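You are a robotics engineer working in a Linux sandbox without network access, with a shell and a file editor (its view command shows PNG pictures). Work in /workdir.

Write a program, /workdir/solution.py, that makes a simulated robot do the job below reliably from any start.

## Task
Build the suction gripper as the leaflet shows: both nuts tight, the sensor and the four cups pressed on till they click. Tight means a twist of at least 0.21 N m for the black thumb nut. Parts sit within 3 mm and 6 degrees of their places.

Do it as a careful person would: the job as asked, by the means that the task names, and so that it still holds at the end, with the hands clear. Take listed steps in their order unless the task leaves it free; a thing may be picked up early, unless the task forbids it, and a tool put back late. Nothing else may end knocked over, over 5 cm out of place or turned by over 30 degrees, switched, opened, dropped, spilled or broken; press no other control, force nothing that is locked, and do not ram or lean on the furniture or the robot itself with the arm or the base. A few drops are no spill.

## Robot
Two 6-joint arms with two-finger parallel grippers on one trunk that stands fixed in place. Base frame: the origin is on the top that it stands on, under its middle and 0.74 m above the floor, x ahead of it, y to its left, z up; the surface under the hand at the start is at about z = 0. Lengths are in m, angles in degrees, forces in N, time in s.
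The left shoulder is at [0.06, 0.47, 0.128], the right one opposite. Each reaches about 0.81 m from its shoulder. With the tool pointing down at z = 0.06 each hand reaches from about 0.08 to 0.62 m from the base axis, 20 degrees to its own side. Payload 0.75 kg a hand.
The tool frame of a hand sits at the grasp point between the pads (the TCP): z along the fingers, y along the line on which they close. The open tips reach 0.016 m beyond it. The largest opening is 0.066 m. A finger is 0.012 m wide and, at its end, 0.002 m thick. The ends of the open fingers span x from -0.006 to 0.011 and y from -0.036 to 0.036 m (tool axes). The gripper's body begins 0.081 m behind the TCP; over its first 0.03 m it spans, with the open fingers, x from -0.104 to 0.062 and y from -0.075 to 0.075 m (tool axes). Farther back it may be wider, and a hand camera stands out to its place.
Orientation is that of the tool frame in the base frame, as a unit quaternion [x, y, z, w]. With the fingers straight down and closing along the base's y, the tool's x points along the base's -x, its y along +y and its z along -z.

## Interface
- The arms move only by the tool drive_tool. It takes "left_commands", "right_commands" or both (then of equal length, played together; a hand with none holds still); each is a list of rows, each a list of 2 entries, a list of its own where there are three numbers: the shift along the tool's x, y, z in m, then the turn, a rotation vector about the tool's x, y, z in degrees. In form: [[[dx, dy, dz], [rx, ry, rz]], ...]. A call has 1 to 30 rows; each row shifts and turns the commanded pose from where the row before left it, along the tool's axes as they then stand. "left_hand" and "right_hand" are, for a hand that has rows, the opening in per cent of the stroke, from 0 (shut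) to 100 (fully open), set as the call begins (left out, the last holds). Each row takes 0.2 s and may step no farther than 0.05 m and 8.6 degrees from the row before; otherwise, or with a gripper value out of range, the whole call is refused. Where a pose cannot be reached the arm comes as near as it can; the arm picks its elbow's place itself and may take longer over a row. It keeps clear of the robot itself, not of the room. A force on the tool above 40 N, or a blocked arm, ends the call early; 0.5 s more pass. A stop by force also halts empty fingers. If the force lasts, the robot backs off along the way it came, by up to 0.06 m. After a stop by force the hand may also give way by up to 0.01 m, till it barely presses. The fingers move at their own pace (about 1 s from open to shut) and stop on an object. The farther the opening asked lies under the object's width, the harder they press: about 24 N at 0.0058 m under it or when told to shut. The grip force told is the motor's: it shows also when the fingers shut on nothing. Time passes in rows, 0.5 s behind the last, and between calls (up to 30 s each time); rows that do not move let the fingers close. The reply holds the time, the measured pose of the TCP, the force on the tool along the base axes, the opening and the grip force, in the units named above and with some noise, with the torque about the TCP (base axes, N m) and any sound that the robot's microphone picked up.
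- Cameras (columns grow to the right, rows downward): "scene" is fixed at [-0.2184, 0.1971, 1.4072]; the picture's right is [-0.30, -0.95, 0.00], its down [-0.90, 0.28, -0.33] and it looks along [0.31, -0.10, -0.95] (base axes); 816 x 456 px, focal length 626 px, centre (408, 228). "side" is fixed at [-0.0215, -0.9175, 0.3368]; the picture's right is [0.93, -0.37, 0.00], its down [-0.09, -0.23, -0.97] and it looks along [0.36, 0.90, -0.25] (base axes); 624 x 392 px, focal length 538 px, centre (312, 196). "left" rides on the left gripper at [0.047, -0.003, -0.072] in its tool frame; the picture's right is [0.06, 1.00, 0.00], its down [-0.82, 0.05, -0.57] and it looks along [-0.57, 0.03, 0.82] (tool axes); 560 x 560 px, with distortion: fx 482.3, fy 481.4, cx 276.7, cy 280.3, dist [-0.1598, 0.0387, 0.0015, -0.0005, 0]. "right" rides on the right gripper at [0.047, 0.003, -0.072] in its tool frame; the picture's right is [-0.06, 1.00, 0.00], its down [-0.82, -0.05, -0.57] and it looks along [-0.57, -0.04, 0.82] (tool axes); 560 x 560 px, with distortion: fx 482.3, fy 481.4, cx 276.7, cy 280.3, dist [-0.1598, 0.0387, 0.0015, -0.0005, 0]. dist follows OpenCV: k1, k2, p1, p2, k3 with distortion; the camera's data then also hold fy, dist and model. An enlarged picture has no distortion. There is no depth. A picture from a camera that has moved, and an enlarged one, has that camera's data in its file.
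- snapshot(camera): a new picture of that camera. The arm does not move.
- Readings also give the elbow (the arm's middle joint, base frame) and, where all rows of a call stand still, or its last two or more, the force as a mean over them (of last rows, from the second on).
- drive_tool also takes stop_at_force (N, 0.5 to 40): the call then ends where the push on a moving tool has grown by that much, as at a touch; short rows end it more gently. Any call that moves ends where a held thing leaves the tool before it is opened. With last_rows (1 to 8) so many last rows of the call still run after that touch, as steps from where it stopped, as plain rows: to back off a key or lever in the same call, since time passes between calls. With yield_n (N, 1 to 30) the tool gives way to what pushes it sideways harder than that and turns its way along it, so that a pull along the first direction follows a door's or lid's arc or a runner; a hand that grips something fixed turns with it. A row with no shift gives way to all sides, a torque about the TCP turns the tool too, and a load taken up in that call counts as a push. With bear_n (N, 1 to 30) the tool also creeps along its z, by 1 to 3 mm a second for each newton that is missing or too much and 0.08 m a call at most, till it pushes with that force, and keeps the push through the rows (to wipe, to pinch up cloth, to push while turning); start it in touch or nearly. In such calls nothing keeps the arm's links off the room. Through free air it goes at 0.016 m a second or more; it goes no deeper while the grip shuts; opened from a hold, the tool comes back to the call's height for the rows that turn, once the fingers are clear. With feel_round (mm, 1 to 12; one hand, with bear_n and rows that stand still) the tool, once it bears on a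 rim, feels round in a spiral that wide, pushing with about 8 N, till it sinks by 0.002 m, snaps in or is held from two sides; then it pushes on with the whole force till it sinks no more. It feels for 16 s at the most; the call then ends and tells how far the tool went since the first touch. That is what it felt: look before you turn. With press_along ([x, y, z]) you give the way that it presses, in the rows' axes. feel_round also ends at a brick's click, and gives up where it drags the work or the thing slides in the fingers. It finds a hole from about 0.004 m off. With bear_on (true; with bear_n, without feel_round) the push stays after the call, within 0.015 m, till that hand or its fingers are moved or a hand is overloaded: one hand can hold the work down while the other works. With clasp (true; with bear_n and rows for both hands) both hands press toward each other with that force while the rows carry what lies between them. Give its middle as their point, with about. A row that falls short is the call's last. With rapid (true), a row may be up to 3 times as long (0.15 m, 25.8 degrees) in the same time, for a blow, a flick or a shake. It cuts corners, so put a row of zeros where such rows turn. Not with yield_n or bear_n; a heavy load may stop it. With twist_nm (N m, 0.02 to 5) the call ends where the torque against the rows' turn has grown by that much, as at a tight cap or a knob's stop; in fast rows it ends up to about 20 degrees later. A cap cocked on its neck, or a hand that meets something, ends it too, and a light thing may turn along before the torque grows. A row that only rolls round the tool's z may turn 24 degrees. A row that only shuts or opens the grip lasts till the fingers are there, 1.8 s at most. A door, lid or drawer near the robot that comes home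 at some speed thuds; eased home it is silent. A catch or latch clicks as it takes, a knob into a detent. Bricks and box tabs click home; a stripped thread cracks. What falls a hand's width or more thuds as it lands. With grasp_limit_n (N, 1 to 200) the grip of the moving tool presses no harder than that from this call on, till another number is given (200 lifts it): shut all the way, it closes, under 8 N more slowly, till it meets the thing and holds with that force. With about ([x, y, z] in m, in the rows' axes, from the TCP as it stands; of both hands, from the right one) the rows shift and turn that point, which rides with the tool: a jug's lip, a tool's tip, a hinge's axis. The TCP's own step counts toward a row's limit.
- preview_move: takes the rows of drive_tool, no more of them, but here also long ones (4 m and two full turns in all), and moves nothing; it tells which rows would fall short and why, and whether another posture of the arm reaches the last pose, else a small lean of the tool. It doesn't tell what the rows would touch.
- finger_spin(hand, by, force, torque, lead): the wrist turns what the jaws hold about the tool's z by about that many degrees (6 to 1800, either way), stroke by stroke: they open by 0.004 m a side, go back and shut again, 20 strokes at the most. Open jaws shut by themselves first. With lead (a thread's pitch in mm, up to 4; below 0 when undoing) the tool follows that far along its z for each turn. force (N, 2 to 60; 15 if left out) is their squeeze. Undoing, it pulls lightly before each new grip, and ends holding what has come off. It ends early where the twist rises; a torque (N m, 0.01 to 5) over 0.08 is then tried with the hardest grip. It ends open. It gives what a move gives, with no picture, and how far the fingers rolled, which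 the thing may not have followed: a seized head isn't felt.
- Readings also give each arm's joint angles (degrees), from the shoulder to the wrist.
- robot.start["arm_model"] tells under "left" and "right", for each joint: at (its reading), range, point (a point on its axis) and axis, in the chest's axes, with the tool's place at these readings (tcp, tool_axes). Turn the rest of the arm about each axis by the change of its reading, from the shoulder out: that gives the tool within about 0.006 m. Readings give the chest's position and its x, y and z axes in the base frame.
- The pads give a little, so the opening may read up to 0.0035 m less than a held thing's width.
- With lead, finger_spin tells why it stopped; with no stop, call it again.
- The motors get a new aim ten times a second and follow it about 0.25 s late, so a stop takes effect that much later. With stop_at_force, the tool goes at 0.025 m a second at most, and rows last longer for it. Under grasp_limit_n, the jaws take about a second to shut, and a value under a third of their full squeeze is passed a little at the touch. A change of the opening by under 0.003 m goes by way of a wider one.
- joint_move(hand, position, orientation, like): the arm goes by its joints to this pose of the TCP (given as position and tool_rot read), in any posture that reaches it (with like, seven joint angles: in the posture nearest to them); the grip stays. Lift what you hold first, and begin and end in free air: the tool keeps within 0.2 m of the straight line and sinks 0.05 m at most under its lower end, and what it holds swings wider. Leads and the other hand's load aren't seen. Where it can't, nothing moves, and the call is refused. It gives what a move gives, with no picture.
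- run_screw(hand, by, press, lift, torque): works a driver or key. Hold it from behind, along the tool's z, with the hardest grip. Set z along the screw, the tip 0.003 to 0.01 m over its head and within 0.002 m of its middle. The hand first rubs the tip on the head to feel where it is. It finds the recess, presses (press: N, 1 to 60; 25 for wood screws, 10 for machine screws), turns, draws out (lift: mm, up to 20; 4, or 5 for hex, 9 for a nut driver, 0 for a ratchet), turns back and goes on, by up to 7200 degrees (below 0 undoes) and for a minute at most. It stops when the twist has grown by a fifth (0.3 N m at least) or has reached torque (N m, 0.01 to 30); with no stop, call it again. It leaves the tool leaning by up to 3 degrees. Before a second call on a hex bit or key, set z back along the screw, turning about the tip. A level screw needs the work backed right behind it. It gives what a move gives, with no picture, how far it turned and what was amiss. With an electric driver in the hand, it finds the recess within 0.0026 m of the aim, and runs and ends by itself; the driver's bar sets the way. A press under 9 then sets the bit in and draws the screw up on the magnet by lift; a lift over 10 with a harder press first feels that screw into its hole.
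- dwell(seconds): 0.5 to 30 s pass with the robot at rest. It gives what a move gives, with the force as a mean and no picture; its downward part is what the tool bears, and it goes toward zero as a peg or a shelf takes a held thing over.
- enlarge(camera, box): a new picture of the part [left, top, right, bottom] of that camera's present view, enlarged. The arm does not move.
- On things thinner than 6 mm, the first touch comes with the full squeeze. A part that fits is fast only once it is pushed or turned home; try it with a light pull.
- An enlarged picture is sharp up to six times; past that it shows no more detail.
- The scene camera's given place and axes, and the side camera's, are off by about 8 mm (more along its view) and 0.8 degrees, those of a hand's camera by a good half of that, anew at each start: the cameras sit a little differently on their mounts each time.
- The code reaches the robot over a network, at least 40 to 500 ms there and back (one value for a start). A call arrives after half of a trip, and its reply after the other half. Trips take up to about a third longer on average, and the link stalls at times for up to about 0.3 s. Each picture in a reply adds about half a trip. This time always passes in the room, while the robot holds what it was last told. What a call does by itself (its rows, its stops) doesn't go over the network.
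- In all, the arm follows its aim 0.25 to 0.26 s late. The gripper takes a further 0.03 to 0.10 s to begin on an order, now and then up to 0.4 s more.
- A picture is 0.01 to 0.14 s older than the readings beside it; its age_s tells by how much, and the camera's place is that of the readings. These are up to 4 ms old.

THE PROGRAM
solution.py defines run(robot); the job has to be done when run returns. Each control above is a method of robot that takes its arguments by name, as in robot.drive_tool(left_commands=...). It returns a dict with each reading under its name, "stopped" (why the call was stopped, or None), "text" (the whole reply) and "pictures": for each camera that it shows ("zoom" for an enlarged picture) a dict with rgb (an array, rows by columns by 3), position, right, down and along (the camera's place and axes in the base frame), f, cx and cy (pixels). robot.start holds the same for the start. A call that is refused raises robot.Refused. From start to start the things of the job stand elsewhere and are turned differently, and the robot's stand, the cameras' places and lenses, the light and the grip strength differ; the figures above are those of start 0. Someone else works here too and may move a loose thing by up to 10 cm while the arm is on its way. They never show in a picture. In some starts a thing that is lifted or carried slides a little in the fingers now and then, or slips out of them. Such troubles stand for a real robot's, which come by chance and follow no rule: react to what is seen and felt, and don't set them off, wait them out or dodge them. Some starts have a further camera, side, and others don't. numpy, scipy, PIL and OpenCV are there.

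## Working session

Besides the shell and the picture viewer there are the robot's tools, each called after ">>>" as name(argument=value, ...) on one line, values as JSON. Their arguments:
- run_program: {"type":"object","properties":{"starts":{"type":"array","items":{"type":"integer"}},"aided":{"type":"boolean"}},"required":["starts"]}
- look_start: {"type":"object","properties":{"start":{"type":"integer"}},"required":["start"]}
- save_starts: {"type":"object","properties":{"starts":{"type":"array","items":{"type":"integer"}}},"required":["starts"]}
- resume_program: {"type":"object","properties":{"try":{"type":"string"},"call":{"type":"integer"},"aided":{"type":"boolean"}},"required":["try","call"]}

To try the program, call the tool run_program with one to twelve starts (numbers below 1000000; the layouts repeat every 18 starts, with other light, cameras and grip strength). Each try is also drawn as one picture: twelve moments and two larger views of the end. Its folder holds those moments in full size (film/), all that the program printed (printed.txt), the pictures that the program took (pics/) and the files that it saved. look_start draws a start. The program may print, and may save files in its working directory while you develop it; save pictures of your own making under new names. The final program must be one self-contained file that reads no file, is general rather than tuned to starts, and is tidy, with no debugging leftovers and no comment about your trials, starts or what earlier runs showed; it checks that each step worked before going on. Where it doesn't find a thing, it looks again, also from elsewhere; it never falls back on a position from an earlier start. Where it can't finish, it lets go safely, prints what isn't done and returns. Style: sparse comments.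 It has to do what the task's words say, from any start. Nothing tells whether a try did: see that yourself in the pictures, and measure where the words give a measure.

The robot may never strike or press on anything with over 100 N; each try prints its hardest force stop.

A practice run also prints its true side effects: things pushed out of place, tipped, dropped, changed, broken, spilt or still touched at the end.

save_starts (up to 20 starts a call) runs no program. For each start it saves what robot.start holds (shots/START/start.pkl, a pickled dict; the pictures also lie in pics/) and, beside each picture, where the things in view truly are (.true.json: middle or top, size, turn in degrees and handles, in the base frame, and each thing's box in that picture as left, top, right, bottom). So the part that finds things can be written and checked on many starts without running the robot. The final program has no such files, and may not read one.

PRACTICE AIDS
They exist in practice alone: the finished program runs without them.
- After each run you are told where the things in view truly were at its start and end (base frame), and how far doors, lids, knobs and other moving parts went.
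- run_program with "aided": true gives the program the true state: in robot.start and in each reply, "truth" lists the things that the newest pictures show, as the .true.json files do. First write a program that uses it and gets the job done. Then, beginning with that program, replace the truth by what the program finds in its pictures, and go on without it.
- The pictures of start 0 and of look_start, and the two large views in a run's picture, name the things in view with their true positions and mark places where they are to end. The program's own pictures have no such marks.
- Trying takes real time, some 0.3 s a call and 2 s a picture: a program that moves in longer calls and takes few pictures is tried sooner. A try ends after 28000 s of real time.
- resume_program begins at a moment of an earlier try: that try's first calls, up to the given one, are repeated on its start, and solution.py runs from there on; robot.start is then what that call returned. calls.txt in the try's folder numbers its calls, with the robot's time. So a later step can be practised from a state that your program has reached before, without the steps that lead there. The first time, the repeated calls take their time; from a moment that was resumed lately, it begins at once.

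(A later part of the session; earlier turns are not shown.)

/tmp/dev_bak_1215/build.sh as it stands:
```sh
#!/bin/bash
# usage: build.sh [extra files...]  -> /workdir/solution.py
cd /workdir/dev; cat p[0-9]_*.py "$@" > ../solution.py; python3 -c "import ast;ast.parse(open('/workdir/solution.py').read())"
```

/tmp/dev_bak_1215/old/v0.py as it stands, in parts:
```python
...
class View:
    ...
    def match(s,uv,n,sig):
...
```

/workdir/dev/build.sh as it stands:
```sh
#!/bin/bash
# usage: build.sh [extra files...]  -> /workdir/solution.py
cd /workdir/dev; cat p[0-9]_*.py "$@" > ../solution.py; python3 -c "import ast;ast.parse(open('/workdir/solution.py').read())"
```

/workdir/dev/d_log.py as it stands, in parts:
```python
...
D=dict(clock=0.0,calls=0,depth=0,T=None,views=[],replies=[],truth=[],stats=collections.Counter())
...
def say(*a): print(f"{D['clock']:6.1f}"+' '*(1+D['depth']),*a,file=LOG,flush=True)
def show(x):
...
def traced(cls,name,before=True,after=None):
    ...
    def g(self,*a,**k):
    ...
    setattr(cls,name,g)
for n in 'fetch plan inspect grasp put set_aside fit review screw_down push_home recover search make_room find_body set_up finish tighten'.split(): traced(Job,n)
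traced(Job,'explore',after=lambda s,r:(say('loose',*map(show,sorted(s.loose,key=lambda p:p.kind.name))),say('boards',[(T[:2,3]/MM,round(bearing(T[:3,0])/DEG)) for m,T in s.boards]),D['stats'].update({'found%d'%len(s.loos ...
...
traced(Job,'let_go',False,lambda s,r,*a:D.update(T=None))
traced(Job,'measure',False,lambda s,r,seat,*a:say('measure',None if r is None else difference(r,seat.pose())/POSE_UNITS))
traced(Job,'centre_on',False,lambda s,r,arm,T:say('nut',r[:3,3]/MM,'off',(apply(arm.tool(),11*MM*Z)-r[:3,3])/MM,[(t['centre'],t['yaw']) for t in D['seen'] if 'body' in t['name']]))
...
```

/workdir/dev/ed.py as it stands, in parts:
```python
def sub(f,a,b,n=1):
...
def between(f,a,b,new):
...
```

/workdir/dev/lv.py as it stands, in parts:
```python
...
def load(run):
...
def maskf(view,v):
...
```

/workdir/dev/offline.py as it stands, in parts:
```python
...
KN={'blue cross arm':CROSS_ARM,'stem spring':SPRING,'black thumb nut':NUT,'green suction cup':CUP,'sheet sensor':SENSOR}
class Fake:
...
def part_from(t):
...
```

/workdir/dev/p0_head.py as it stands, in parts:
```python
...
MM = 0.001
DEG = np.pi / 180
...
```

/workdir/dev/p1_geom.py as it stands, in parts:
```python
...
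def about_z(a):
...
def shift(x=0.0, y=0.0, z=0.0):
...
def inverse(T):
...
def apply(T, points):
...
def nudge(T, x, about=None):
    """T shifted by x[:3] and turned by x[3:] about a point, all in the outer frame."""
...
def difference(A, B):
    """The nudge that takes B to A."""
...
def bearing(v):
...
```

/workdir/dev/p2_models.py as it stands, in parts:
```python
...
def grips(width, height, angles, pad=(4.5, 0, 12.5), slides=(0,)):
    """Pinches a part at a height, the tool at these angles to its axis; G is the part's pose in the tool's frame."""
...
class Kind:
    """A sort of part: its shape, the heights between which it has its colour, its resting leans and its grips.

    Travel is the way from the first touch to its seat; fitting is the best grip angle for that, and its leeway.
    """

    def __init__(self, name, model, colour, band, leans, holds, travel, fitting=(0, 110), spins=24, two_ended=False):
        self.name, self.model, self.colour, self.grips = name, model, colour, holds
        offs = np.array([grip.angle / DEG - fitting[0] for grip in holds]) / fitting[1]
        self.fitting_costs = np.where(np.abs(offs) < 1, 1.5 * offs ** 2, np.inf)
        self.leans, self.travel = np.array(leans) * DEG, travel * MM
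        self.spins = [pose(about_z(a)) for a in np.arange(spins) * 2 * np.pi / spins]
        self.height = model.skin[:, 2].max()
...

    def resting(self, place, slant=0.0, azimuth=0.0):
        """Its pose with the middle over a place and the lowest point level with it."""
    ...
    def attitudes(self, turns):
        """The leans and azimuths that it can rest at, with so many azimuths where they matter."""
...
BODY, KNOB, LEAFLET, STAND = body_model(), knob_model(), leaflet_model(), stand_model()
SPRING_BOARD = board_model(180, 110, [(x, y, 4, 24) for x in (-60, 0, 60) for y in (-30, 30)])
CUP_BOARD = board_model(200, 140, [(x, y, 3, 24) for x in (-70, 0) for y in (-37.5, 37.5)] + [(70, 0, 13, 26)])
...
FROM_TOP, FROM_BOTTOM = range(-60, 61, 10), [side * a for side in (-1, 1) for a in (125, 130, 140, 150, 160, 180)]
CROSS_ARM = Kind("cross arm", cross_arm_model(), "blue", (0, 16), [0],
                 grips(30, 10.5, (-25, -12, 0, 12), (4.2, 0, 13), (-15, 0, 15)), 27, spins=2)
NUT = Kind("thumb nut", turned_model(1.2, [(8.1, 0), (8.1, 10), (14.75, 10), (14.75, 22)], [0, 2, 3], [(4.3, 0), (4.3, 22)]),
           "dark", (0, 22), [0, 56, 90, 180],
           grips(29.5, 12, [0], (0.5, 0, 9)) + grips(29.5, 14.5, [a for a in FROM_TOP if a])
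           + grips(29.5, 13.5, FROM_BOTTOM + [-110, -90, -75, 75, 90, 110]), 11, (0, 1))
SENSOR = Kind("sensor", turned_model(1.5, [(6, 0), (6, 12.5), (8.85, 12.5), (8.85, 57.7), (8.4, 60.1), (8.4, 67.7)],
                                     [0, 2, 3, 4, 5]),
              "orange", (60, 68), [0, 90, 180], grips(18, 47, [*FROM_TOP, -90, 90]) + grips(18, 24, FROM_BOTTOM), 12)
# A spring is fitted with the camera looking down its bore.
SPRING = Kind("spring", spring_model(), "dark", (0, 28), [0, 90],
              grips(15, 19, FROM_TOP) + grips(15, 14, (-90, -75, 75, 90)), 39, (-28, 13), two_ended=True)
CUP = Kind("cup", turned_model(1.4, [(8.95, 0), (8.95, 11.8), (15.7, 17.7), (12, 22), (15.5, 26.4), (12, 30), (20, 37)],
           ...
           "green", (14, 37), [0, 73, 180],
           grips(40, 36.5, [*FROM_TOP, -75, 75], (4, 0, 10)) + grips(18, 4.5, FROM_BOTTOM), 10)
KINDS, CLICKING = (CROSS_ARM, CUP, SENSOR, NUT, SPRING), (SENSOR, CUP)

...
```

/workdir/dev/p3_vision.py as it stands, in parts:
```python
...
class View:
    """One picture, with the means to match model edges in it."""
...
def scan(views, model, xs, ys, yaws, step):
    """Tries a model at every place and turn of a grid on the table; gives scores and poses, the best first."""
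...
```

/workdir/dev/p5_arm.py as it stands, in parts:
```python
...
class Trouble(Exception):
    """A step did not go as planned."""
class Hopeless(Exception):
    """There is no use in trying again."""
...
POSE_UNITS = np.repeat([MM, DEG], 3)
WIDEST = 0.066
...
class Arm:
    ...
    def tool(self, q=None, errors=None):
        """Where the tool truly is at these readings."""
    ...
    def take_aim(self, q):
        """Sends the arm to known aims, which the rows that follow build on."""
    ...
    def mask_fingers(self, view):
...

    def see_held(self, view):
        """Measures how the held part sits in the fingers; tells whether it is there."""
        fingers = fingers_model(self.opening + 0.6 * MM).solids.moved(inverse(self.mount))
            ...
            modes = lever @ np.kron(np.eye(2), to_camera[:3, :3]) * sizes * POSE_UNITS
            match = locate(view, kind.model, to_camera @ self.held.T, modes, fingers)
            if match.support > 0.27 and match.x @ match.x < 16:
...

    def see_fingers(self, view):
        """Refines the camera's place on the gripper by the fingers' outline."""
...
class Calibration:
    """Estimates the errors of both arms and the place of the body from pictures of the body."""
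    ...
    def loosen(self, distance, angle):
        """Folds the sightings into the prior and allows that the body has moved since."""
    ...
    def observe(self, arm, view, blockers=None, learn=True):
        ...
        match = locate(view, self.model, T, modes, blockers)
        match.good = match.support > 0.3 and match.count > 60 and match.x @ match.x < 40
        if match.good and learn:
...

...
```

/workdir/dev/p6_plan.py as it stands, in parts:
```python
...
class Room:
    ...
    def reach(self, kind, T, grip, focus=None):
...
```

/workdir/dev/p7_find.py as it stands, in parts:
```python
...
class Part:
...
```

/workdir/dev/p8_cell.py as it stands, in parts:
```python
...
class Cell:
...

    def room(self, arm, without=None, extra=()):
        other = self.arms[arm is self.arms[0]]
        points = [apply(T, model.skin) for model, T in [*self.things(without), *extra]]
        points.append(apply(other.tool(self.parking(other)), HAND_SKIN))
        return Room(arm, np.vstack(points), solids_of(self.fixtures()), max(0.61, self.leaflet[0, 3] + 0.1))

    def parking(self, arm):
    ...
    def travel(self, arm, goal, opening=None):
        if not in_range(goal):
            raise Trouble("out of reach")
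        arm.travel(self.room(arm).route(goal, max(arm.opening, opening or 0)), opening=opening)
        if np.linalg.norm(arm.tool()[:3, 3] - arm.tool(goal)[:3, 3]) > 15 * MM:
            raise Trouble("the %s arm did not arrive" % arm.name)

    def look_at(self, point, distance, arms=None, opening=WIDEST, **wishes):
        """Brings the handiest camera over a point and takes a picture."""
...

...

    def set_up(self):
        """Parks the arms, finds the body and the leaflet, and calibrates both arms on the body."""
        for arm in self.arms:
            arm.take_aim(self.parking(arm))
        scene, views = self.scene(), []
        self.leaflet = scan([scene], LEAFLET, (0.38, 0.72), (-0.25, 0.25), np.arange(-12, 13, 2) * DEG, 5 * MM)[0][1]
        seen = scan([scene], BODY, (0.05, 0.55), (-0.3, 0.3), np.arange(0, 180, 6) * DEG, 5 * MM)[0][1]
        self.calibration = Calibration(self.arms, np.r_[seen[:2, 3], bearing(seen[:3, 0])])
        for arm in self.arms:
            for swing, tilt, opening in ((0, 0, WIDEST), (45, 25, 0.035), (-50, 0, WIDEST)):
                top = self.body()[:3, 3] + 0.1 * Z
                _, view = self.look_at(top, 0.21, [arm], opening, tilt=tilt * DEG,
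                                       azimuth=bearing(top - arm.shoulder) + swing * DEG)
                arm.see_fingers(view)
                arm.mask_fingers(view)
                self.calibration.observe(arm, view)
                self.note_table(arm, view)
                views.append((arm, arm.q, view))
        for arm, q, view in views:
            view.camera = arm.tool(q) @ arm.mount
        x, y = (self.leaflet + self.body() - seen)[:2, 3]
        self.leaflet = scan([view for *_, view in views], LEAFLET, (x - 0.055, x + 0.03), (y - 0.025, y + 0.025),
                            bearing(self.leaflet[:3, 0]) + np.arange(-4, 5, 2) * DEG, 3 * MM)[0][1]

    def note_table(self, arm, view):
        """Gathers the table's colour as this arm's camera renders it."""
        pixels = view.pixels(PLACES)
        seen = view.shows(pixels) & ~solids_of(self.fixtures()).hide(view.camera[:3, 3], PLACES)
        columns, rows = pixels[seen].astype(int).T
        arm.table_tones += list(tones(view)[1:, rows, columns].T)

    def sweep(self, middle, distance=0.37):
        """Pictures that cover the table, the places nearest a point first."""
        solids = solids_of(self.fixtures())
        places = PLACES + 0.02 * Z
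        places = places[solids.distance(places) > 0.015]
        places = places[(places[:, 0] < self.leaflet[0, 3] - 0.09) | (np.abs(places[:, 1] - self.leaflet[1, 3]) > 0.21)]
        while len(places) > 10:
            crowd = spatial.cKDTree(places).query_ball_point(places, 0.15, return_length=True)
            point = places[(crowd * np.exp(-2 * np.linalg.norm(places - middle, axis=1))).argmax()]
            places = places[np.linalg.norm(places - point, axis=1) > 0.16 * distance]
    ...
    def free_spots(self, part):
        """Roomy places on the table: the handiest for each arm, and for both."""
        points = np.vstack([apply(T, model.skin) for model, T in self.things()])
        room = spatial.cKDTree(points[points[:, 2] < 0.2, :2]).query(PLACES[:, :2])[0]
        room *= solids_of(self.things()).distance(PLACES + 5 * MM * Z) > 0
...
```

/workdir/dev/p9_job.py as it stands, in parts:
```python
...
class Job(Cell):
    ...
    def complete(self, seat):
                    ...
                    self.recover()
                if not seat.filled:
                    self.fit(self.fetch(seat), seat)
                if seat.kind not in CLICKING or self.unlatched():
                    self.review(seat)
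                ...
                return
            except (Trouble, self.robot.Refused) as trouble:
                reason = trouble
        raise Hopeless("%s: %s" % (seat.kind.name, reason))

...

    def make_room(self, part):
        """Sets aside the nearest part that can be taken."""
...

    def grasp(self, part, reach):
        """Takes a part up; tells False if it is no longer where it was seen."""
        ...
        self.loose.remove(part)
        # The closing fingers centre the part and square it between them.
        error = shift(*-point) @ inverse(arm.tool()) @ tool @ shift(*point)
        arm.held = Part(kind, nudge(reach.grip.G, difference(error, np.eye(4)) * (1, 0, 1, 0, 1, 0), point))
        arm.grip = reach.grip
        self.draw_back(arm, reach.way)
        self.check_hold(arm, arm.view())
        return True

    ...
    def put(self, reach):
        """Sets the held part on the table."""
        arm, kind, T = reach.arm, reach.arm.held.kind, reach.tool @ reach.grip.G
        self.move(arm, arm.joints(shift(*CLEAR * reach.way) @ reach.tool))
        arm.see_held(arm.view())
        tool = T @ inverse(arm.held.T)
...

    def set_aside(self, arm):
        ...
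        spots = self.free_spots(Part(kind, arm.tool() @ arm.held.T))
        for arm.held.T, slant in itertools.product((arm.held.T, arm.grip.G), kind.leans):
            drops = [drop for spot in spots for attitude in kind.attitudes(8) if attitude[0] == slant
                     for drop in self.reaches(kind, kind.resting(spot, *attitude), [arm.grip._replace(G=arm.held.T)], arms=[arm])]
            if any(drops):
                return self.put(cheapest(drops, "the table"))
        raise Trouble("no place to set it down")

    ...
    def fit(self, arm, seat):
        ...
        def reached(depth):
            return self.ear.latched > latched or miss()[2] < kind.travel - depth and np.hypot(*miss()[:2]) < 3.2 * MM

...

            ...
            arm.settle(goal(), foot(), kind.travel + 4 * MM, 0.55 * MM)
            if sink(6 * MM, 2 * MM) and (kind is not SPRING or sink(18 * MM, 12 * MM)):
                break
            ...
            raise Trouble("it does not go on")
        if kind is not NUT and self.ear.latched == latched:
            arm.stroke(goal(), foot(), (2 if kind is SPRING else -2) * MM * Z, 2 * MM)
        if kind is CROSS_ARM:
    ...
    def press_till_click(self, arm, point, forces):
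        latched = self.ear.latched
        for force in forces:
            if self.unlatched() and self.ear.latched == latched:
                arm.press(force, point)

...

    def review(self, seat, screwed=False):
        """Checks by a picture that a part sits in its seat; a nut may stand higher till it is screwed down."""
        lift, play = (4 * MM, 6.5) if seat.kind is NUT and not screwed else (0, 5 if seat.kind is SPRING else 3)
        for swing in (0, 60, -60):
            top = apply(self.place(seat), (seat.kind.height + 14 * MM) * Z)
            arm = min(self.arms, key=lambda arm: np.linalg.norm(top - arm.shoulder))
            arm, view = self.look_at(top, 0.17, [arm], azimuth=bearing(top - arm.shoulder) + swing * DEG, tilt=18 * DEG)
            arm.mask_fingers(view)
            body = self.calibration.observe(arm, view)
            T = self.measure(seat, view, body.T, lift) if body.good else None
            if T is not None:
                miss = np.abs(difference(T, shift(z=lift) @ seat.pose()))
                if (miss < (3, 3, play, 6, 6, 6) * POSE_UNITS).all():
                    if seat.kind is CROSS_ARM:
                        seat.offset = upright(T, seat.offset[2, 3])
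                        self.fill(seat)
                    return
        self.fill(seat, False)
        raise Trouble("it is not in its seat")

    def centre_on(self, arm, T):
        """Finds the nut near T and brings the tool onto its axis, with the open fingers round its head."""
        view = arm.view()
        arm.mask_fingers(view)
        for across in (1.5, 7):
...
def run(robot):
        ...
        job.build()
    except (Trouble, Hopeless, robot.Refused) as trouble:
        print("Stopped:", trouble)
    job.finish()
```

```bash
cd /workdir/dev; cat t_plan2.py; cat ed.py; python3 - <<'E'
from lib import *
TR=pickle.load(open('truth18.pkl','rb'))
print(type(TR)); 
items=TR.items() if isinstance(TR,dict) else enumerate(TR)
for s,tr in items:
    tr=list(tr.values()) if isinstance(tr,dict) else tr
    b=[t for t in tr if 'body' in t['name']][0]; B=pose(about_z(b['yaw']*DEG),(*b['centre'][:2],0)); o=[]
    for t in tr:
        if any(k in t['name'] for k in('cup','spring','nut','sensor')) and 'board' not in t['name']:
            p=np.abs(apply(inverse(B),t['centre'])[:2])/MM
            d=np.linalg.norm(np.maximum([abs(p[0]-70)-15,p[1]-85],0))-min(t['size'][:2])*500
            if d<50: o.append((t['name'].split()[-1],round(d)))
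    print(s,o,end='; ')
E
```

```text
from t_find import *
import multiprocessing as mp
def job(run):
    c=prep(run); j=Job(Fake(0)); j.arms,j.calibration,j.leaflet=c.arms,c.calibration,c.leaflet
    j.boards=[(m,pose(about_z((true(c,n)[0]['yaw']+90)*DEG),np.r_[true(c,n)[0]['centre'][:2],0]+c.off)) for m,n in zip(BOARDS,('spring board','cup board'))]
    j.loose=[part_from(t) for t in c.truth if t['name'] in KN]
    for p in j.loose: p.T=shift(*c.off)@p.T
    sh=lambda x:x and f"<{x.arm.name[0]} {x.grip.angle/DEG:.0f} c{x.cost:.1f} t{180-lean(x.tool)/DEG:.0f} l{lean(x.tool@x.grip.G)/DEG:.0f}>"
    out=f'== {c.n%18} '
    for step in j.steps[:4]:
        while not all(s.done for s in step):
            stock=[p.middle() for p in j.loose if p.kind is step[0].kind]
            if not stock: return out+'none'
            seat=max((s for s in step if not s.done),key=lambda s:np.linalg.norm(j.place(s)[:3,3]-np.mean(stock,0)))
            part=[p for p in j.loose if p.kind is seat.kind][0]
            for _ in range(4*(seat.kind is SPRING)):
                part,pick,drop=j.plan(seat,[p for p in j.loose if p.kind is seat.kind]); out+=f"{sh(pick)}"+(f'->{sh(drop)} ' if drop else '; ')
                if not drop: break
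                part.T=drop.tool@drop.grip.G
            j.loose.remove(part); j.fill(seat); seat.done=True
    return out
for o in mp.Pool(2).imap(job,RUNS[:2]+RUNS[-3:]): print(o,flush=True)
def sub(f,a,b,n=1):
    s=open('/workdir/dev/'+f).read()
    assert s.count(a)>=1,('missing',f,a[:70])
    assert n==0 or s.count(a)==n,('count',s.count(a),f,a[:70])
    open('/workdir/dev/'+f,'w').write(s.replace(a,b))
def between(f,a,b,new):
    s=open('/workdir/dev/'+f).read(); assert s.count(a)==1,('count',s.count(a),a); i=s.index(a); j=s.index(b,i+len(a)) if b else len(s)
    open('/workdir/dev/'+f,'w').write(s[:i]+new+s[j:])
<class 'dict'>
0 [('sensor', 36)]; 1 []; 2 []; 3 []; 4 [('cup', 43), ('cup', 5), ('cup', 45)]; 5 [('cup', 11)]; 6 [('spring', 34), ('cup', 29)]; 7 []; 8 [('cup', 46)]; 9 []; 10 [('cup', 2)]; 11 [('nut', 33)]; 12 []; 13 [('cup', 35), ('cup', 27)]; 14 [('spring', 43), ('nut', 38)]; 15 [('spring', 24)]; 16 []; 17 []; 
```

```bash
cd /workdir/dev; python3 - <<'E'
from ed import *
# ---- kinds
sub('p2_models.py','''    Travel is the way from the first touch to its seat; fitting is the best grip angle for that, and its leeway.
    """

    def __init__(self, name, model, colour, band, leans, holds, travel, fitting=(0, 110), spins=24, two_ended=False):
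''','''    Travel is the way from the first touch to its seat; fitting is the best grip angle for that, and its leeway.
    Each stage of that way is a depth to aim for, and the least depth that shows that the part has gone on.
    """

    def __init__(self, name, model, colour, band, leans, holds, travel, stages, fitting, spins=24, two_ended=False):
''')
sub('p2_models.py',"        self.leans, self.travel = np.array(leans) * DEG, travel * MM\n","        self.leans, self.travel, self.stages = np.array(leans) * DEG, travel * MM, np.array(stages) * MM\n")
sub('p2_models.py',"(-15, 0, 15)), 27, spins=2)","(-15, 0, 15)), 27, [(6, 3.5)], (0, 110), spins=2)")
sub('p2_models.py',"75, 90, 110]), 11, (0, 1))","75, 90, 110]), 11, [(6, 2)], (0, 1))")
sub('p2_models.py','''SENSOR = Kind(''','''# The sensor and the cups are fitted with the camera seeing their side, a spring with it looking down the bore.
SENSOR = Kind(''')
sub('p2_models.py',"+ grips(18, 24, FROM_BOTTOM), 12)\n# A spring is fitted with the camera looking down its bore.\n","+ grips(18, 24, FROM_BOTTOM),\n              12, [(6, 3.5), (14, 8)], (20, 31))\n")
sub('p2_models.py',"39, (-28, 13), two_ended=True)","39, [(6, 3.5), (18, 14)], (-28, 13), two_ended=True)")
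sub('p2_models.py',"+ grips(18, 4.5, FROM_BOTTOM), 10)","+ grips(18, 4.5, FROM_BOTTOM),\n           10, [(6, 3.5), (12, 6)], (22, 45))")
# ---- arm
sub('p5_arm.py','''    def see_held(self, view):
''','''    def squared(self, T):
        """The pose T of the held part, as the shut fingers centre it and square it between them."""
        G, point = self.grip.G, self.grip.point
        error = shift(*-point) @ T @ inverse(G) @ shift(*point)
        return nudge(G, difference(error, np.eye(4)) * (1, 0, 1, 0, 1, 0), point)

    def see_held(self, view):
''')
sub('p5_arm.py',"to_camera @ self.held.T, modes, fingers)","to_camera @ self.squared(self.held.T), modes, fingers)")
sub('p5_arm.py',"match.good = match.support > 0.3 and match.count > 60 and","match.good = match.support > 0.3 and match.support * match.count > 20 and")
sub('p9_job.py','''        # The closing fingers centre the part and square it between them.
        error = shift(*-point) @ inverse(arm.tool()) @ tool @ shift(*point)
        arm.held = Part(kind, nudge(reach.grip.G, difference(error, np.eye(4)) * (1, 0, 1, 0, 1, 0), point))
        arm.grip = reach.grip
''','''        arm.grip = reach.grip
        arm.held = Part(kind, arm.squared(inverse(arm.tool()) @ match.T))
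''')
# ---- cell
sub('p8_cell.py','''        other = self.arms[arm is self.arms[0]]
        points = [apply(T, model.skin) for model, T in [*self.things(without), *extra]]
''','''        other = self.other(arm)
        points = [apply(T, model.skin) for model, T in self.things(without)]
''')
sub('p8_cell.py',"    def room(self, arm, without=None, extra=()):\n","    def other(self, arm):\n        return self.arms[arm is self.arms[0]]\n\n    def room(self, arm, without=None):\n")
sub('p8_cell.py','''        other = self.arms[arm is self.arms[0]]
        if np.abs(other.q - self.parking(other)).max() > 5 * DEG:
            self.travel(other, self.parking(other))
        other.aim = None
''','''        other = self.other(arm)
        if np.abs(other.q - self.parking(other)).max() > 5 * DEG:
            self.travel(other, self.parking(other))
''')
sub('p8_cell.py','''            raise Trouble("out of reach")
        arm.travel(self.room''','''            raise Trouble("out of reach")
        self.other(arm).aim = None
        arm.travel(self.room''')
between('p8_cell.py','    def set_up(self):','    def note_table','''    def set_up(self):
        """Parks the arms, finds the body and the leaflet, and calibrates both arms on the body."""
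        for arm in self.arms:
            arm.take_aim(self.parking(arm))
        wrong = []
        for _ in range(4):
            scene = self.scene()
            self.leaflet = scan([scene], LEAFLET, (0.38, 0.72), (-0.25, 0.25), np.arange(-12, 13, 2) * DEG, 5 * MM)[0][1]
            found = scan([scene], BODY, (0.05, 0.55), (-0.3, 0.3), np.arange(0, 180, 6) * DEG, 5 * MM)
            seen = next((T for _, T in found if all(np.linalg.norm(difference(T, other) / POSE_UNITS) > 20 for other in wrong)),
                        found[0][1])
            self.calibration = Calibration(self.arms, np.r_[seen[:2, 3], bearing(seen[:3, 0])])
            try:
                views = sum(map(self.calibrate, self.arms), [])
                break
            except Trouble:
                wrong.append(seen)
                self.park()
        else:
            raise Hopeless("the body is not to be found")
        for arm, q, view in views:
            view.camera = arm.tool(q) @ arm.mount
        x, y = (self.leaflet + self.body() - seen)[:2, 3]
        self.leaflet = scan([view for *_, view in views], LEAFLET, (x - 0.055, x + 0.03), (y - 0.025, y + 0.025),
                            bearing(self.leaflet[:3, 0]) + np.arange(-4, 5, 2) * DEG, 3 * MM)[0][1]

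    def calibrate(self, arm):
        """Looks at the body from several sides; gives three pictures that show it, with the arm's readings."""
        views = []
        for swing, tilt, opening in ((0, 0, WIDEST), (45, 25, 0.035), (-50, 0, WIDEST), (20, 15, 0.035), (-25, 25, WIDEST)):
            top = self.body()[:3, 3] + 0.1 * Z
            _, view = self.look_at(top, 0.21, [arm], opening, tilt=tilt * DEG,
                                   azimuth=bearing(top - arm.shoulder) + swing * DEG)
            arm.see_fingers(view)
            arm.mask_fingers(view)
            if self.calibration.observe(arm, view).good:
                self.note_table(arm, view)
                views.append((arm, arm.q, view))
            if len(views) == 3:
                return views
        raise Trouble("the body is not where it seemed to be")

''')
sub('p8_cell.py','''    def look_at(self, point''','''    def park(self):
        for arm in self.arms:
            self.travel(arm, self.parking(arm))

    def look_at(self, point''')
sub('p8_cell.py','''        points = np.vstack([apply(T, model.skin) for model, T in self.things()])
''','''        points = np.vstack([apply(T, model.skin) for model, T in [*self.things(), (self.assembly(self.seats), self.body())]])
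''')
# ---- job
sub('p9_job.py','''                if not seat.filled:
                    self.fit(''','''                if not seat.filled:
                    self.clear_under(seat)
                    self.fit(''')
sub('p9_job.py',"            except (Trouble, self.robot.Refused) as trouble:\n                reason","            except (Trouble, ValueError, self.robot.Refused) as trouble:\n                reason")
between('p9_job.py','    def make_room(self, part):','    def grasp(self','''    def move_aside(self, part):
        """Takes a part to a roomy place; tells whether there was a way to take it."""
        if part not in self.loose or not self.inspect(part):
            return False
        picks = self.reaches(part.kind, part.T, part.kind.grips, part)
        if any(picks):
            pick = cheapest(picks, "it")
            if self.grasp(part, pick):
                self.set_aside(pick.arm)
        return any(picks)

    def make_room(self, part):
        others = sorted((other for other in self.loose if other is not part), key=lambda other: other.gap(part.middle()))
        if not any(self.move_aside(other) for other in others if other.gap(part.middle()) < 0.09):
            raise Trouble("no room to take it")

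    def clear_under(self, seat):
        """Moves away the small parts that a cross arm would stand over."""
        if seat.kind is CROSS_ARM:
            roof = spatial.cKDTree(apply(self.place(seat), CROSS_ARM.patch @ np.diag([1, 1, 0]) * np.linspace(-1, 1, 21)[:, None, None] ** (1, 0, 0)).reshape(-1, 3)[:, :2])
            for part in list(self.loose):
                if part.kind is not CROSS_ARM and roof.query(apply(part.T, part.kind.model.skin)[:, :2])[0].min() < 20 * MM:
                    self.move_aside(part)

''')
sub('p9_job.py',"apply(self.place(seat), CROSS_ARM.patch @ np.diag([1, 1, 0]) * np.linspace(-1, 1, 21)[:, None, None] ** (1, 0, 0)).reshape(-1, 3)[:, :2])","apply(self.place(seat), CROSS_ARM.model.skin)[:, :2])")
sub('p9_job.py',"np.hypot(*miss()[:2]) < 3.2 * MM","np.hypot(*miss()[:2]) < 5 * MM")
sub('p9_job.py',"if sink(6 * MM, 2 * MM) and (kind is not SPRING or sink(18 * MM, 12 * MM)):","if all(sink(*stage) for stage in kind.stages):")
sub('p9_job.py',"        if kind is not NUT and self.ear.latched == latched:\n","        if kind in (CROSS_ARM, SPRING):\n")
sub('p9_job.py','''        latched = self.ear.latched
        for force in forces:
            if self.unlatched() and self.ear.latched == latched:
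''','''        latched, start = self.ear.latched, apply(arm.tool(), point)
        for force in forces:
            if self.unlatched() and self.ear.latched == latched and np.linalg.norm(apply(arm.tool(), point) - start) < 6 * MM:
''')
between('p9_job.py','    def review(self, seat','    def centre_on','''    def review(self, seat, screwed=False):
        """Checks by a picture that a part sits in its seat; a nut may stand higher till it is screwed down."""
        lift, play = (4 * MM, 6.5) if seat.kind is NUT and not screwed else (0, 5 if seat.kind is SPRING else 3)
        looks = 0
        for swing in (0, 60, -60, 120, -120):
            self.calibration.loosen(3 * MM, 2 * DEG)
            top = apply(self.place(seat), (seat.kind.height + 14 * MM) * Z)
            arm = min(self.arms, key=lambda arm: np.linalg.norm(top - arm.shoulder))
            arm, view = self.look_at(top, 0.17, [arm], azimuth=bearing(top - arm.shoulder) + swing * DEG, tilt=18 * DEG)
            arm.mask_fingers(view)
            body = self.calibration.observe(arm, view)
            looks += body.good
            T = self.measure(seat, view, body.T, lift) if body.good else None
            if T is not None and (np.abs(difference(T, shift(z=lift) @ seat.pose())) < (3, 3, play, 6, 6, 6) * POSE_UNITS).all():
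                if seat.kind is CROSS_ARM:
                    seat.offset = upright(T, seat.offset[2, 3])
                    self.fill(seat)
                return
        if looks < 3:
            raise Trouble("the body is not where it was")
        self.fill(seat, False)
        raise Trouble("it is not in its seat")

''')
sub('p9_job.py','''                for arm in self.arms:
                    self.travel(arm, self.parking(arm))
                x, y''','''                self.park()
                x, y''')
sub('p9_job.py','''        for arm.held.T, slant in itertools.product((arm.held.T, arm.grip.G), kind.leans):
            drops = [drop for spot in spots for attitude in kind.attitudes(8) if attitude[0] == slant
                     for drop in self.reaches(kind, kind.resting(spot, *attitude), [arm.grip._replace(G=arm.held.T)], arms=[arm])]
''','''        for grip, slant in itertools.product((arm.grip._replace(G=arm.held.T), arm.grip), kind.leans):
            drops = [drop for spot in spots for attitude in kind.attitudes(8) if attitude[0] == slant
                     for drop in self.reaches(kind, kind.resting(spot, *attitude), [grip], arms=[arm])]
''')
sub('p9_job.py','''        arm, kind, T = reach.arm, reach.arm.held.kind, reach.tool @ reach.grip.G
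''','''        arm, kind, T = reach.arm, reach.arm.held.kind, reach.tool @ reach.grip.G
        arm.held.T = reach.grip.G
''') if 0 else None
sub('p9_job.py','''        for arm in self.arms:
            try:
                self.free_hand(arm)
                self.travel''','''        for arm in self.arms if self.calibration else ():
            try:
                self.free_hand(arm)
                self.travel''')
sub('p9_job.py',"    except (Trouble, Hopeless, robot.Refused) as trouble:\n        print(\"Stopped","    except Exception as trouble:\n        print(\"Stopped")
sub('d_log.py',"make_room find_body","make_room move_aside find_body")
sub('d_log.py',"say('measure',None if","say('measure',show(D['match']),None if")
sub('d_log.py',"for n in 'fetch plan","traced(Job,'build',False)\nfor n in 'fetch plan")
E
./build.sh d_log.py; python3 chk.py; cat t_find.py | head -50; cat t6.py
```

```text
undefined set()
unknown attrs set()
unused {'said', 'X', 'ndimage', '__init__', 'optimize', 'persistent_id', 'sys', 'wrap', '__add__', 'sums', 'io', '__getattr__', 'persistent_load'}
from data import *
def prep(run):
    c=load(run); c.off=c.body()[:3,3]-np.r_[true(c,'gripper body')[0]['centre'][:2],0]
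    t=true(c,'leaflet')[0]; c.leaflet=pose(about_z((t['yaw']+90)*DEG),np.r_[t['centre'][:2],0]+c.off)
    c.solids=sum((m.solids.moved(T) for m,T in c.fixtures()),Solids()); c.tints={'left':[],'right':[]}; c.views=[]
    for e in c.log:
        a,v=view_of(c,e); px=np.mgrid[10:560:14,10:560:14].reshape(2,-1).T; p=v.on_level(px,0)
        ok=v.shows(px)&(np.abs(p-(0.27,0,0))<(0.3,0.55,1)).all(1); ok[ok]=~c.solids.hide(v.camera[:3,3],p[ok])
        if e['tag']!='near': c.tints[a.name].append(tones(v)[1:,px[ok,1],px[ok,0]])
        c.views.append((e,v))
    c.tint={k:np.median(np.hstack(x),1) for k,x in c.tints.items()}
    return c
if __name__=='__main__':
  for run in RUNS:
    c=prep(run); t0=time.time(); tot=np.zeros(GRID.shape[:2],np.float32); W=tot+0.2; out=[]
    for e,v in c.views:
        if e['tag']=='sweep':
            tot+=on_map(v,colours(v,c.tint[e['arm']])['board'],BOARD); W+=on_map(v,1,BOARD)
    ev=tot/W; ev[footprint(apply(c.leaflet,LEAFLET.skin))|footprint(apply(c.body(),BODY.skin))]=0
    for m,T in find_boards(ev):
        t=true(c,'spring board' if m is BOARDS[0] else 'cup board')[0]
        out.append(f"{overlay(ev,apply(T,m.skin),CELL,8)[0]:.2f} {((T[:2,3]-t['centre'][:2]-c.off[:2])/MM).round()} {wrap(bearing(T[:3,0])-(t['yaw']+90)*DEG,np.pi)/DEG:.0f} ({t['yaw']})")
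    print(c.n,c.tint,out,f'{time.time()-t0:.1f}s',flush=True)
import runpy,pickle,os,io,sys
os.chdir('/tmp')
g=runpy.run_path('/workdir/solution.py'); g=g['run'].__globals__
class F:
    start=pickle.load(open(sorted(__import__('glob').glob('/workdir/shots/*/start.pkl'))[0],'rb')); Refused=KeyError
spy=g['D']['robot']=g['Spy'](F); j=g['Job'](spy); b=io.BytesIO(); g['Saver'](b).dump((j.__dict__,1)); b.seek(0); s,_=g['Loader'](b).load(); print(s['ear'].latched,s['arms'][0].ear is s['ear'],list(s['last_seen'])[0] is g['KINDS'][0])
```

```bash
cd /workdir/dev; python3 - <<'E'
from ed import *
sub('p9_job.py','''            if any(drops):
                return self.put(''','''            if any(drops):
                arm.held.T = grip.G
                return self.put(''')
E
sed -n '/def move_aside/,/def grasp/p;/def set_aside/,/def sight/p' p9_job.py; grep -n "stages\|squared" p*.py | cut -c1-170; ./build.sh d_log.py; python3 chk.py; python3 t6.py; sed -n 1,40p data.py
```

```text
    def move_aside(self, part):
        """Takes a part to a roomy place; tells whether there was a way to take it."""
        if part not in self.loose or not self.inspect(part):
            return False
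        picks = self.reaches(part.kind, part.T, part.kind.grips, part)
        if any(picks):
            pick = cheapest(picks, "it")
            if self.grasp(part, pick):
                self.set_aside(pick.arm)
        return any(picks)

    def make_room(self, part):
        others = sorted((other for other in self.loose if other is not part), key=lambda other: other.gap(part.middle()))
        if not any(self.move_aside(other) for other in others if other.gap(part.middle()) < 0.09):
            raise Trouble("no room to take it")

    def clear_under(self, seat):
        """Moves away the small parts that a cross arm would stand over."""
        if seat.kind is CROSS_ARM:
            roof = spatial.cKDTree(apply(self.place(seat), CROSS_ARM.model.skin)[:, :2])
            for part in list(self.loose):
                if part.kind is not CROSS_ARM and roof.query(apply(part.T, part.kind.model.skin)[:, :2])[0].min() < 20 * MM:
                    self.move_aside(part)

    def grasp(self, part, reach):
    def set_aside(self, arm):
        kind = arm.held.kind
        spots = self.free_spots(Part(kind, arm.tool() @ arm.held.T))
        for grip, slant in itertools.product((arm.grip._replace(G=arm.held.T), arm.grip), kind.leans):
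            drops = [drop for spot in spots for attitude in kind.attitudes(8) if attitude[0] == slant
                     for drop in self.reaches(kind, kind.resting(spot, *attitude), [grip], arms=[arm])]
            if any(drops):
                arm.held.T = grip.G
                return self.put(cheapest(drops, "the table"))
        raise Trouble("no place to set it down")

    def sight(self, arm, seat, free=True):
p2_models.py:118:    def __init__(self, name, model, colour, band, leans, holds, travel, stages, fitting, spins=24, two_ended=False):
p2_models.py:122:        self.leans, self.travel, self.stages = np.array(leans) * DEG, travel * MM, np.array(stages) * MM
p5_arm.py:296:    def squared(self, T):
p5_arm.py:310:            match = locate(view, kind.model, to_camera @ self.squared(self.held.T), modes, fingers)
p9_job.py:150:        arm.held = Part(kind, arm.squared(inverse(arm.tool()) @ match.T))
p9_job.py:247:            if all(sink(*stage) for stage in kind.stages):
undefined set()
unknown attrs set()
unused {'said', 'persistent_id', '__add__', '__init__', '__getattr__', 'optimize', 'wrap', 'persistent_load', 'sums', 'io', 'sys', 'X', 'ndimage'}
0 True True
from offline import *
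RUNS=sorted(glob.glob('/workdir/runs/017_start*'))
def load(run):
    d=pickle.load(open(run+'/data.pkl','rb')); c=Cell(Fake(0)); c.calibration=C=Calibration(c.arms,np.zeros(3)); C.x,C.P=d['x'],d['P']; C.loosen(0,0); c.leaflet=d['leaflet']
    for a,m in zip(c.arms,d['mounts']): a.mount=m; a.errors=C.x[C.share(a)]
    c.log=d['log']; c.truth=list({(t['name'],round(t['centre'][0],2),round(t['centre'][1],2)):t for e in d['log'] for t in e['truth']}.values()); c.n=int(run.split('start')[1])
    return c
def view_of(c,e):
    a=c.arms[e['arm']=='right']; a.q,a.opening=e['q'],e['opening']; v=View(e['pic']); v.camera=a.camera(); a.mask_fingers(v); return a,v
def true(c,name): return [t for t in c.truth if t['name']==name]
```

```bash
cd /workdir/dev; cat offline.py | head -30; cat > t_plan3.py <<'E'
from offline import *
import multiprocessing as mp
TR=pickle.load(open('truth18.pkl','rb'))
def world(tr):
    j=Job(Fake(0)); g=lambda n:[t for t in tr if t['name']==n][0]; b=g('gripper body')
    j.calibration=Calibration(j.arms,np.r_[b['centre'][:2],b['yaw']*DEG]); P=lambda t:pose(about_z((t['yaw']+90)*DEG),np.r_[t['centre'][:2],0])
    j.leaflet=P(g('leaflet')); j.boards=[(m,P(t)) for m,n in((SPRING_BOARD,'spring board'),(CUP_BOARD,'cup board')) for t in tr if t['name']==n]
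    j.loose=[part_from(t) for t in tr if t['name'] in KN]
    for a in j.arms: a.q=j.parking(a)
    return j
sh=lambda x:x and f"{x.arm.name[0]}{x.grip.angle/DEG:.0f}:{x.cost:.1f}"
def job(s):
    tr=TR[s]; tr=list(tr.values()) if isinstance(tr,dict) else tr; j=world(tr); out=f'{s}: '
    for step in j.steps:
        while not all(x.done for x in step):
            stock=[p for p in j.loose if p.kind is step[0].kind]
            seat=max((x for x in step if not x.done),key=lambda x:np.linalg.norm(j.place(x)[:3,3]-np.mean([p.middle() for p in stock] or [np.zeros(3)],0)))
            if stock:
                part=stock[0]
                for _ in range(4*(seat.kind.name in sys.argv[1:])):
                    part,pick,drop=j.plan(seat,stock); out+=f"{sh(pick)}"+('>' if drop else '')
                    if not drop:
                        if pick: out+='/'+str(sh(j.reaches(seat.kind,j.place(seat),[pick.grip],focus=j.body()[:3,3],arms=[pick.arm])[0]).split(':')[1])+' '
                        break
                    part.T=drop.tool@drop.grip.G
                j.loose.remove(part)
            j.fill(seat); seat.done=True
    return out
if __name__=='__main__':
    for o in mp.Pool(2).imap(job,range(18)): print(o,flush=True)
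E
time timeout 560 python3 t_plan3.py sensor cup
```

```text
from lib import *
TR=pickle.load(open('/workdir/dev/truth18.pkl','rb'))
KN={'blue cross arm':CROSS_ARM,'stem spring':SPRING,'black thumb nut':NUT,'green suction cup':CUP,'sheet sensor':SENSOR}
class Fake:
    def __init__(s,n): s.start=pickle.load(open(f'/workdir/shots/{n}/start.pkl','rb'))
def part_from(t):
    k=KN[t['name']]; T=k.resting(np.array([*t['centre'][:2],max(t['foot_top_z'][0],0)]),t['tilt']*DEG,(t['yaw']+(90 if k in (CROSS_ARM,SPRING) else 0))*DEG); return Part(k,T)
BOARDS=(SPRING_BOARD,CUP_BOARD)
0: r20:0.1/0.4 r30:0.2/0.3 r30:0.3/1.5 r20:0.6/0.0 r130:0.5>r40:0.4/0.4 
1: r20:0.4/0.4 r20:0.2/0.8 r20:0.5/0.3 r20:0.6/0.0 r130:0.4>r30:0.5/0.2 
2: r20:0.6/0.4 l20:0.4/0.1 r20:0.1/0.2 r10:0.1/0.0 r20:0.4/0.0 
3: r20:0.2/0.4 r30:0.3/1.2 r30:0.3/0.6 r20:0.4/0.0 r130:1.1>r30:0.4/0.2 
4: r20:0.2/0.4 l10:0.1/0.0 r20:0.1/0.2 r20:0.1/0.0 r10:0.1/0.0 multiprocessing.pool.RemoteTraceback: 
"""
Traceback (most recent call last):
  File "/workdir/dev/t_plan3.py", line 13, in job
    tr=TR[s]; tr=list(tr.values()) if isinstance(tr,dict) else tr; j=world(tr); out=f'{s}: '
                                                                     ~~~~~^^^^
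  File "/workdir/dev/t_plan3.py", line 7, in world
    j.leaflet=P(g('leaflet')); j.boards=[(m,P(t)) for m,n in((SPRING_BOARD,'spring board'),(CUP_BOARD,'cup board')) for t in tr if t['name']==n]
                ~^^^^^^^^^^^
  File "/workdir/dev/t_plan3.py", line 5, in <lambda>
    j=Job(Fake(0)); g=lambda n:[t for t in tr if t['name']==n][0]; b=g('gripper body')
                               ~~~~~~~~~~~~~~~~~~~~~~~~~~~~~~~^^^
IndexError: list index out of range
"""

The above exception was the direct cause of the following exception:

Traceback (most recent call last):
  File "/workdir/dev/t_plan3.py", line 30, in <module>
    for o in mp.Pool(2).imap(job,range(18)): print(o,flush=True)
             ~~~~~~~~~~~~~~~^^^^^^^^^^^^^^^
IndexError: list index out of range

real	1m21.122s
user	2m31.156s
sys	0m5.853s
```

>>> run_program(starts=[40,41,43,45,46,49,52,53,47,32], aided=true)

```text
start 40: the simulator could not run this start; take another

start 41: the simulator could not run this start; take another

start 43: the simulator could not run this start; take another

start 45: the simulator could not run this start; take another

start 46: the simulator could not run this start; take another

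start 49: the simulator could not run this start; take another

start 52: the simulator could not run this start; take another

start 53: the simulator could not run this start; take another

start 47: the simulator could not run this start; take another

start 32: the simulator could not run this start; take another
```

```bash
cd /workdir/runs; ls -d 02[3-9]*; for d in 025_*; do echo $d: $(ls $d | head -8) $(tail -1 $d/log.txt 2>/dev/null | cut -c1-100); done; df -h /workdir /tmp | cat; du -sh /workdir/runs; free -g
```

```text
023_start0
023_start1
023_start10
023_start11
023_start13
023_start16
023_start2
023_start3
023_start4
023_start5
023_start8
023_start9
024_start18
024_start24
024_start26
024_start30
024_start33
024_start37
024_start38
024_start39
025_start32
025_start40
025_start41
025_start43
025_start45
025_start46
025_start47
025_start49
025_start52
025_start53
025_start32: log.txt pics printed.txt solution.py 42.1 explore
025_start40: log.txt pics printed.txt solution.py 44.4 explore
025_start41: log.txt pics printed.txt solution.py 44.3 explore
025_start43: log.txt pics printed.txt solution.py 46.7 explore
025_start45: log.txt pics printed.txt solution.py 45.9 explore
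025_start46: log.txt pics printed.txt solution.py 38.0 explore
025_start47: log.txt pics printed.txt solution.py 44.4 explore
025_start49: log.txt pics printed.txt solution.py 169.1 boards [(array([ 383.8, -220. ]), 1), (array([374.7, 359.8]), -180)]
025_start52: log.txt pics printed.txt solution.py 41.9 explore
025_start53: log.txt pics printed.txt solution.py 168.8 boards [(array([ 276.9, -225.8]), -4), (array([314.2, 256.8]), 172)]
Filesystem      Size  Used Avail Use% Mounted on
/dev/vda        252G  5.1G   77G   7% /
/dev/vda        252G  5.1G   77G   7% /
3.2G	/workdir/runs
               total        used        free      shared  buff/cache   available
Mem:               3           0           3           0           0           3
Swap:              0           0           0
```

```bash
cd /workdir/dev; grep -n "\.lab\|\.gx\|\.gy\|\.fields\|\.field(" p*.py | cut -c1-140; cat > t9.py <<'E'
from offline import *
import lv, resource, cProfile, pstats
rss=lambda:resource.getrusage(resource.RUSAGE_SELF).ru_maxrss//1024
run=sys.argv[1]; V=lv.load(run); print('base',rss())
f=sorted(glob.glob(f'/workdir/runs/{run}/state_*.pkl'),key=lambda f:float(f.split('_')[-1][:-4]))[0]; t1=float(f.split('_')[-1][:-4])
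class L(pickle.Unpickler):
    def persistent_load(s,k): return None if k=='robot' else globals()[k]
    def find_class(s,m,n): return globals()[n] if n in globals() and isinstance(globals()[n],type) and not m.startswith(('numpy','coll')) else super().find_class(m,n)
j=Job.__new__(Job); j.__dict__.update(L(open(f,'rb')).load()[0]); j.loose=[]
def sweep(self,*a):
    for v in V[6:]:
        if v['clock']<t1:
            j_=json.load(open(v['file'][:-4]+'.json')); j_=j_.get('camera',j_) if isinstance(j_.get('camera'),dict) else j_
            j_['rgb']=np.array(lv.Image.open(v['file']).convert('RGB')); view=View(j_); view.camera=v['camera']; lv.maskf(view,v); yield j.arms[v['arm']=='right'],view
Job.sweep=sweep; t=time.process_time(); p=cProfile.Profile(); p.enable(); j.explore(); p.disable()
print('peak',rss(),'MB',round(time.process_time()-t),'s',[(p.kind.name[:3],*(p.middle()[:2]/MM).round().astype(int).tolist()) for p in j.loose])
if len(sys.argv)>2: pstats.Stats(p).sort_stats('tottime').print_stats(14)
E
python3 t9.py 024_start26 p | cut -c1-260 | grep -v "^$"
```

```text
p3_vision.py:28:        self.lab = cv2.GaussianBlur(cv2.cvtColor(self.rgb.astype(np.float32) / 255, cv2.COLOR_RGB2Lab), (0, 0), 0.8)
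p3_vision.py:29:        self.gx = cv2.Sobel(self.lab, cv2.CV_32F, 1, 0, scale=1 / 8)
p3_vision.py:30:        self.gy = cv2.Sobel(self.lab, cv2.CV_32F, 0, 1, scale=1 / 8)
p3_vision.py:32:        self.fields = {}
p3_vision.py:57:        self.fields.clear()
p3_vision.py:84:        gx, gy = (cv2.remap(g, u, v, cv2.INTER_LINEAR) for g in (self.gx, self.gy))
p3_vision.py:95:        if blur not in self.fields:
p3_vision.py:96:            xx, yy, xy = (self.gx ** 2).sum(2), (self.gy ** 2).sum(2), (self.gx * self.gy).sum(2)
p3_vision.py:98:            self.fields[blur] = cv2.GaussianBlur(field, (0, 0), blur)
p3_vision.py:99:        return self.fields[blur]
p3_vision.py:103:        field = np.ascontiguousarray(self.field(0.7 * step)[::step, ::step])
p3_vision.py:196:    layers = [np.dstack([v.field(0.5 * step * v.K[0, 0] / v.camera[2, 3]), v.free.astype(np.float32)]) for v in views]
base 117
peak 501 MB 78 s [('cup', 471, -314), ('sen', 396, -368), ('cup', 131, -313), ('cro', 332, 154), ('cro', 147, 123), ('cup', 341, 60), ('spr', 216, 65), ('spr', 250, 73), ('thu', 379, 216), ('spr', 436, 348), ('spr', 454, 403), ('thu', 241, 428), ('cup', 421, 2
         27619610 function calls (27617136 primitive calls) in 78.381 seconds
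   Ordered by: internal time
   List reduced from 622 to 14 due to restriction <14>
   ncalls  tottime  percall  cumtime  percall filename:lineno(function)
     3822   13.316    0.003   13.316    0.003 {matchTemplate}
   475570    4.019    0.000    4.019    0.000 {method 'reduce' of 'numpy.ufunc' objects}
     4234    2.851    0.001   21.092    0.005 /workdir/dev/p3_vision.py:130(refine)
     9400    2.549    0.000    5.207    0.001 /workdir/dev/p3_vision.py:80(edges_near)
    24173    2.151    0.000    6.273    0.000 /workdir/dev/p1_geom.py:103(hide)
   825211    1.670    0.000    6.148    0.000 /workdir/dev/p7_find.py:138(<genexpr>)
   228297    1.605    0.000    1.754    0.000 /workdir/dev/p1_geom.py:48(apply)
      138    1.559    0.011    2.301    0.017 /workdir/dev/p7_find.py:29(on_map)
    90294    1.548    0.000    1.623    0.000 /workdir/dev/p3_vision.py:34(project)
      804    1.535    0.002   32.036    0.040 /workdir/dev/p7_find.py:158(guesses)
    18823    1.432    0.000    1.432    0.000 {remap}
   138205    1.427    0.000    1.427    0.000 {method 'reduceat' of 'numpy.ufunc' objects}
```

```bash
cd /workdir/dev; ./build.sh d_log.py; python3 chk.py; python3 t6.py; rm -rf ../runs/025_* ../runs/023_*
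```

```text
undefined set()
unknown attrs set()
unused {'X', 'wrap', '__init__', 'persistent_load', 'said', '__add__', 'io', 'sys', 'persistent_id', '__getattr__', 'sums'}
0 True True
```

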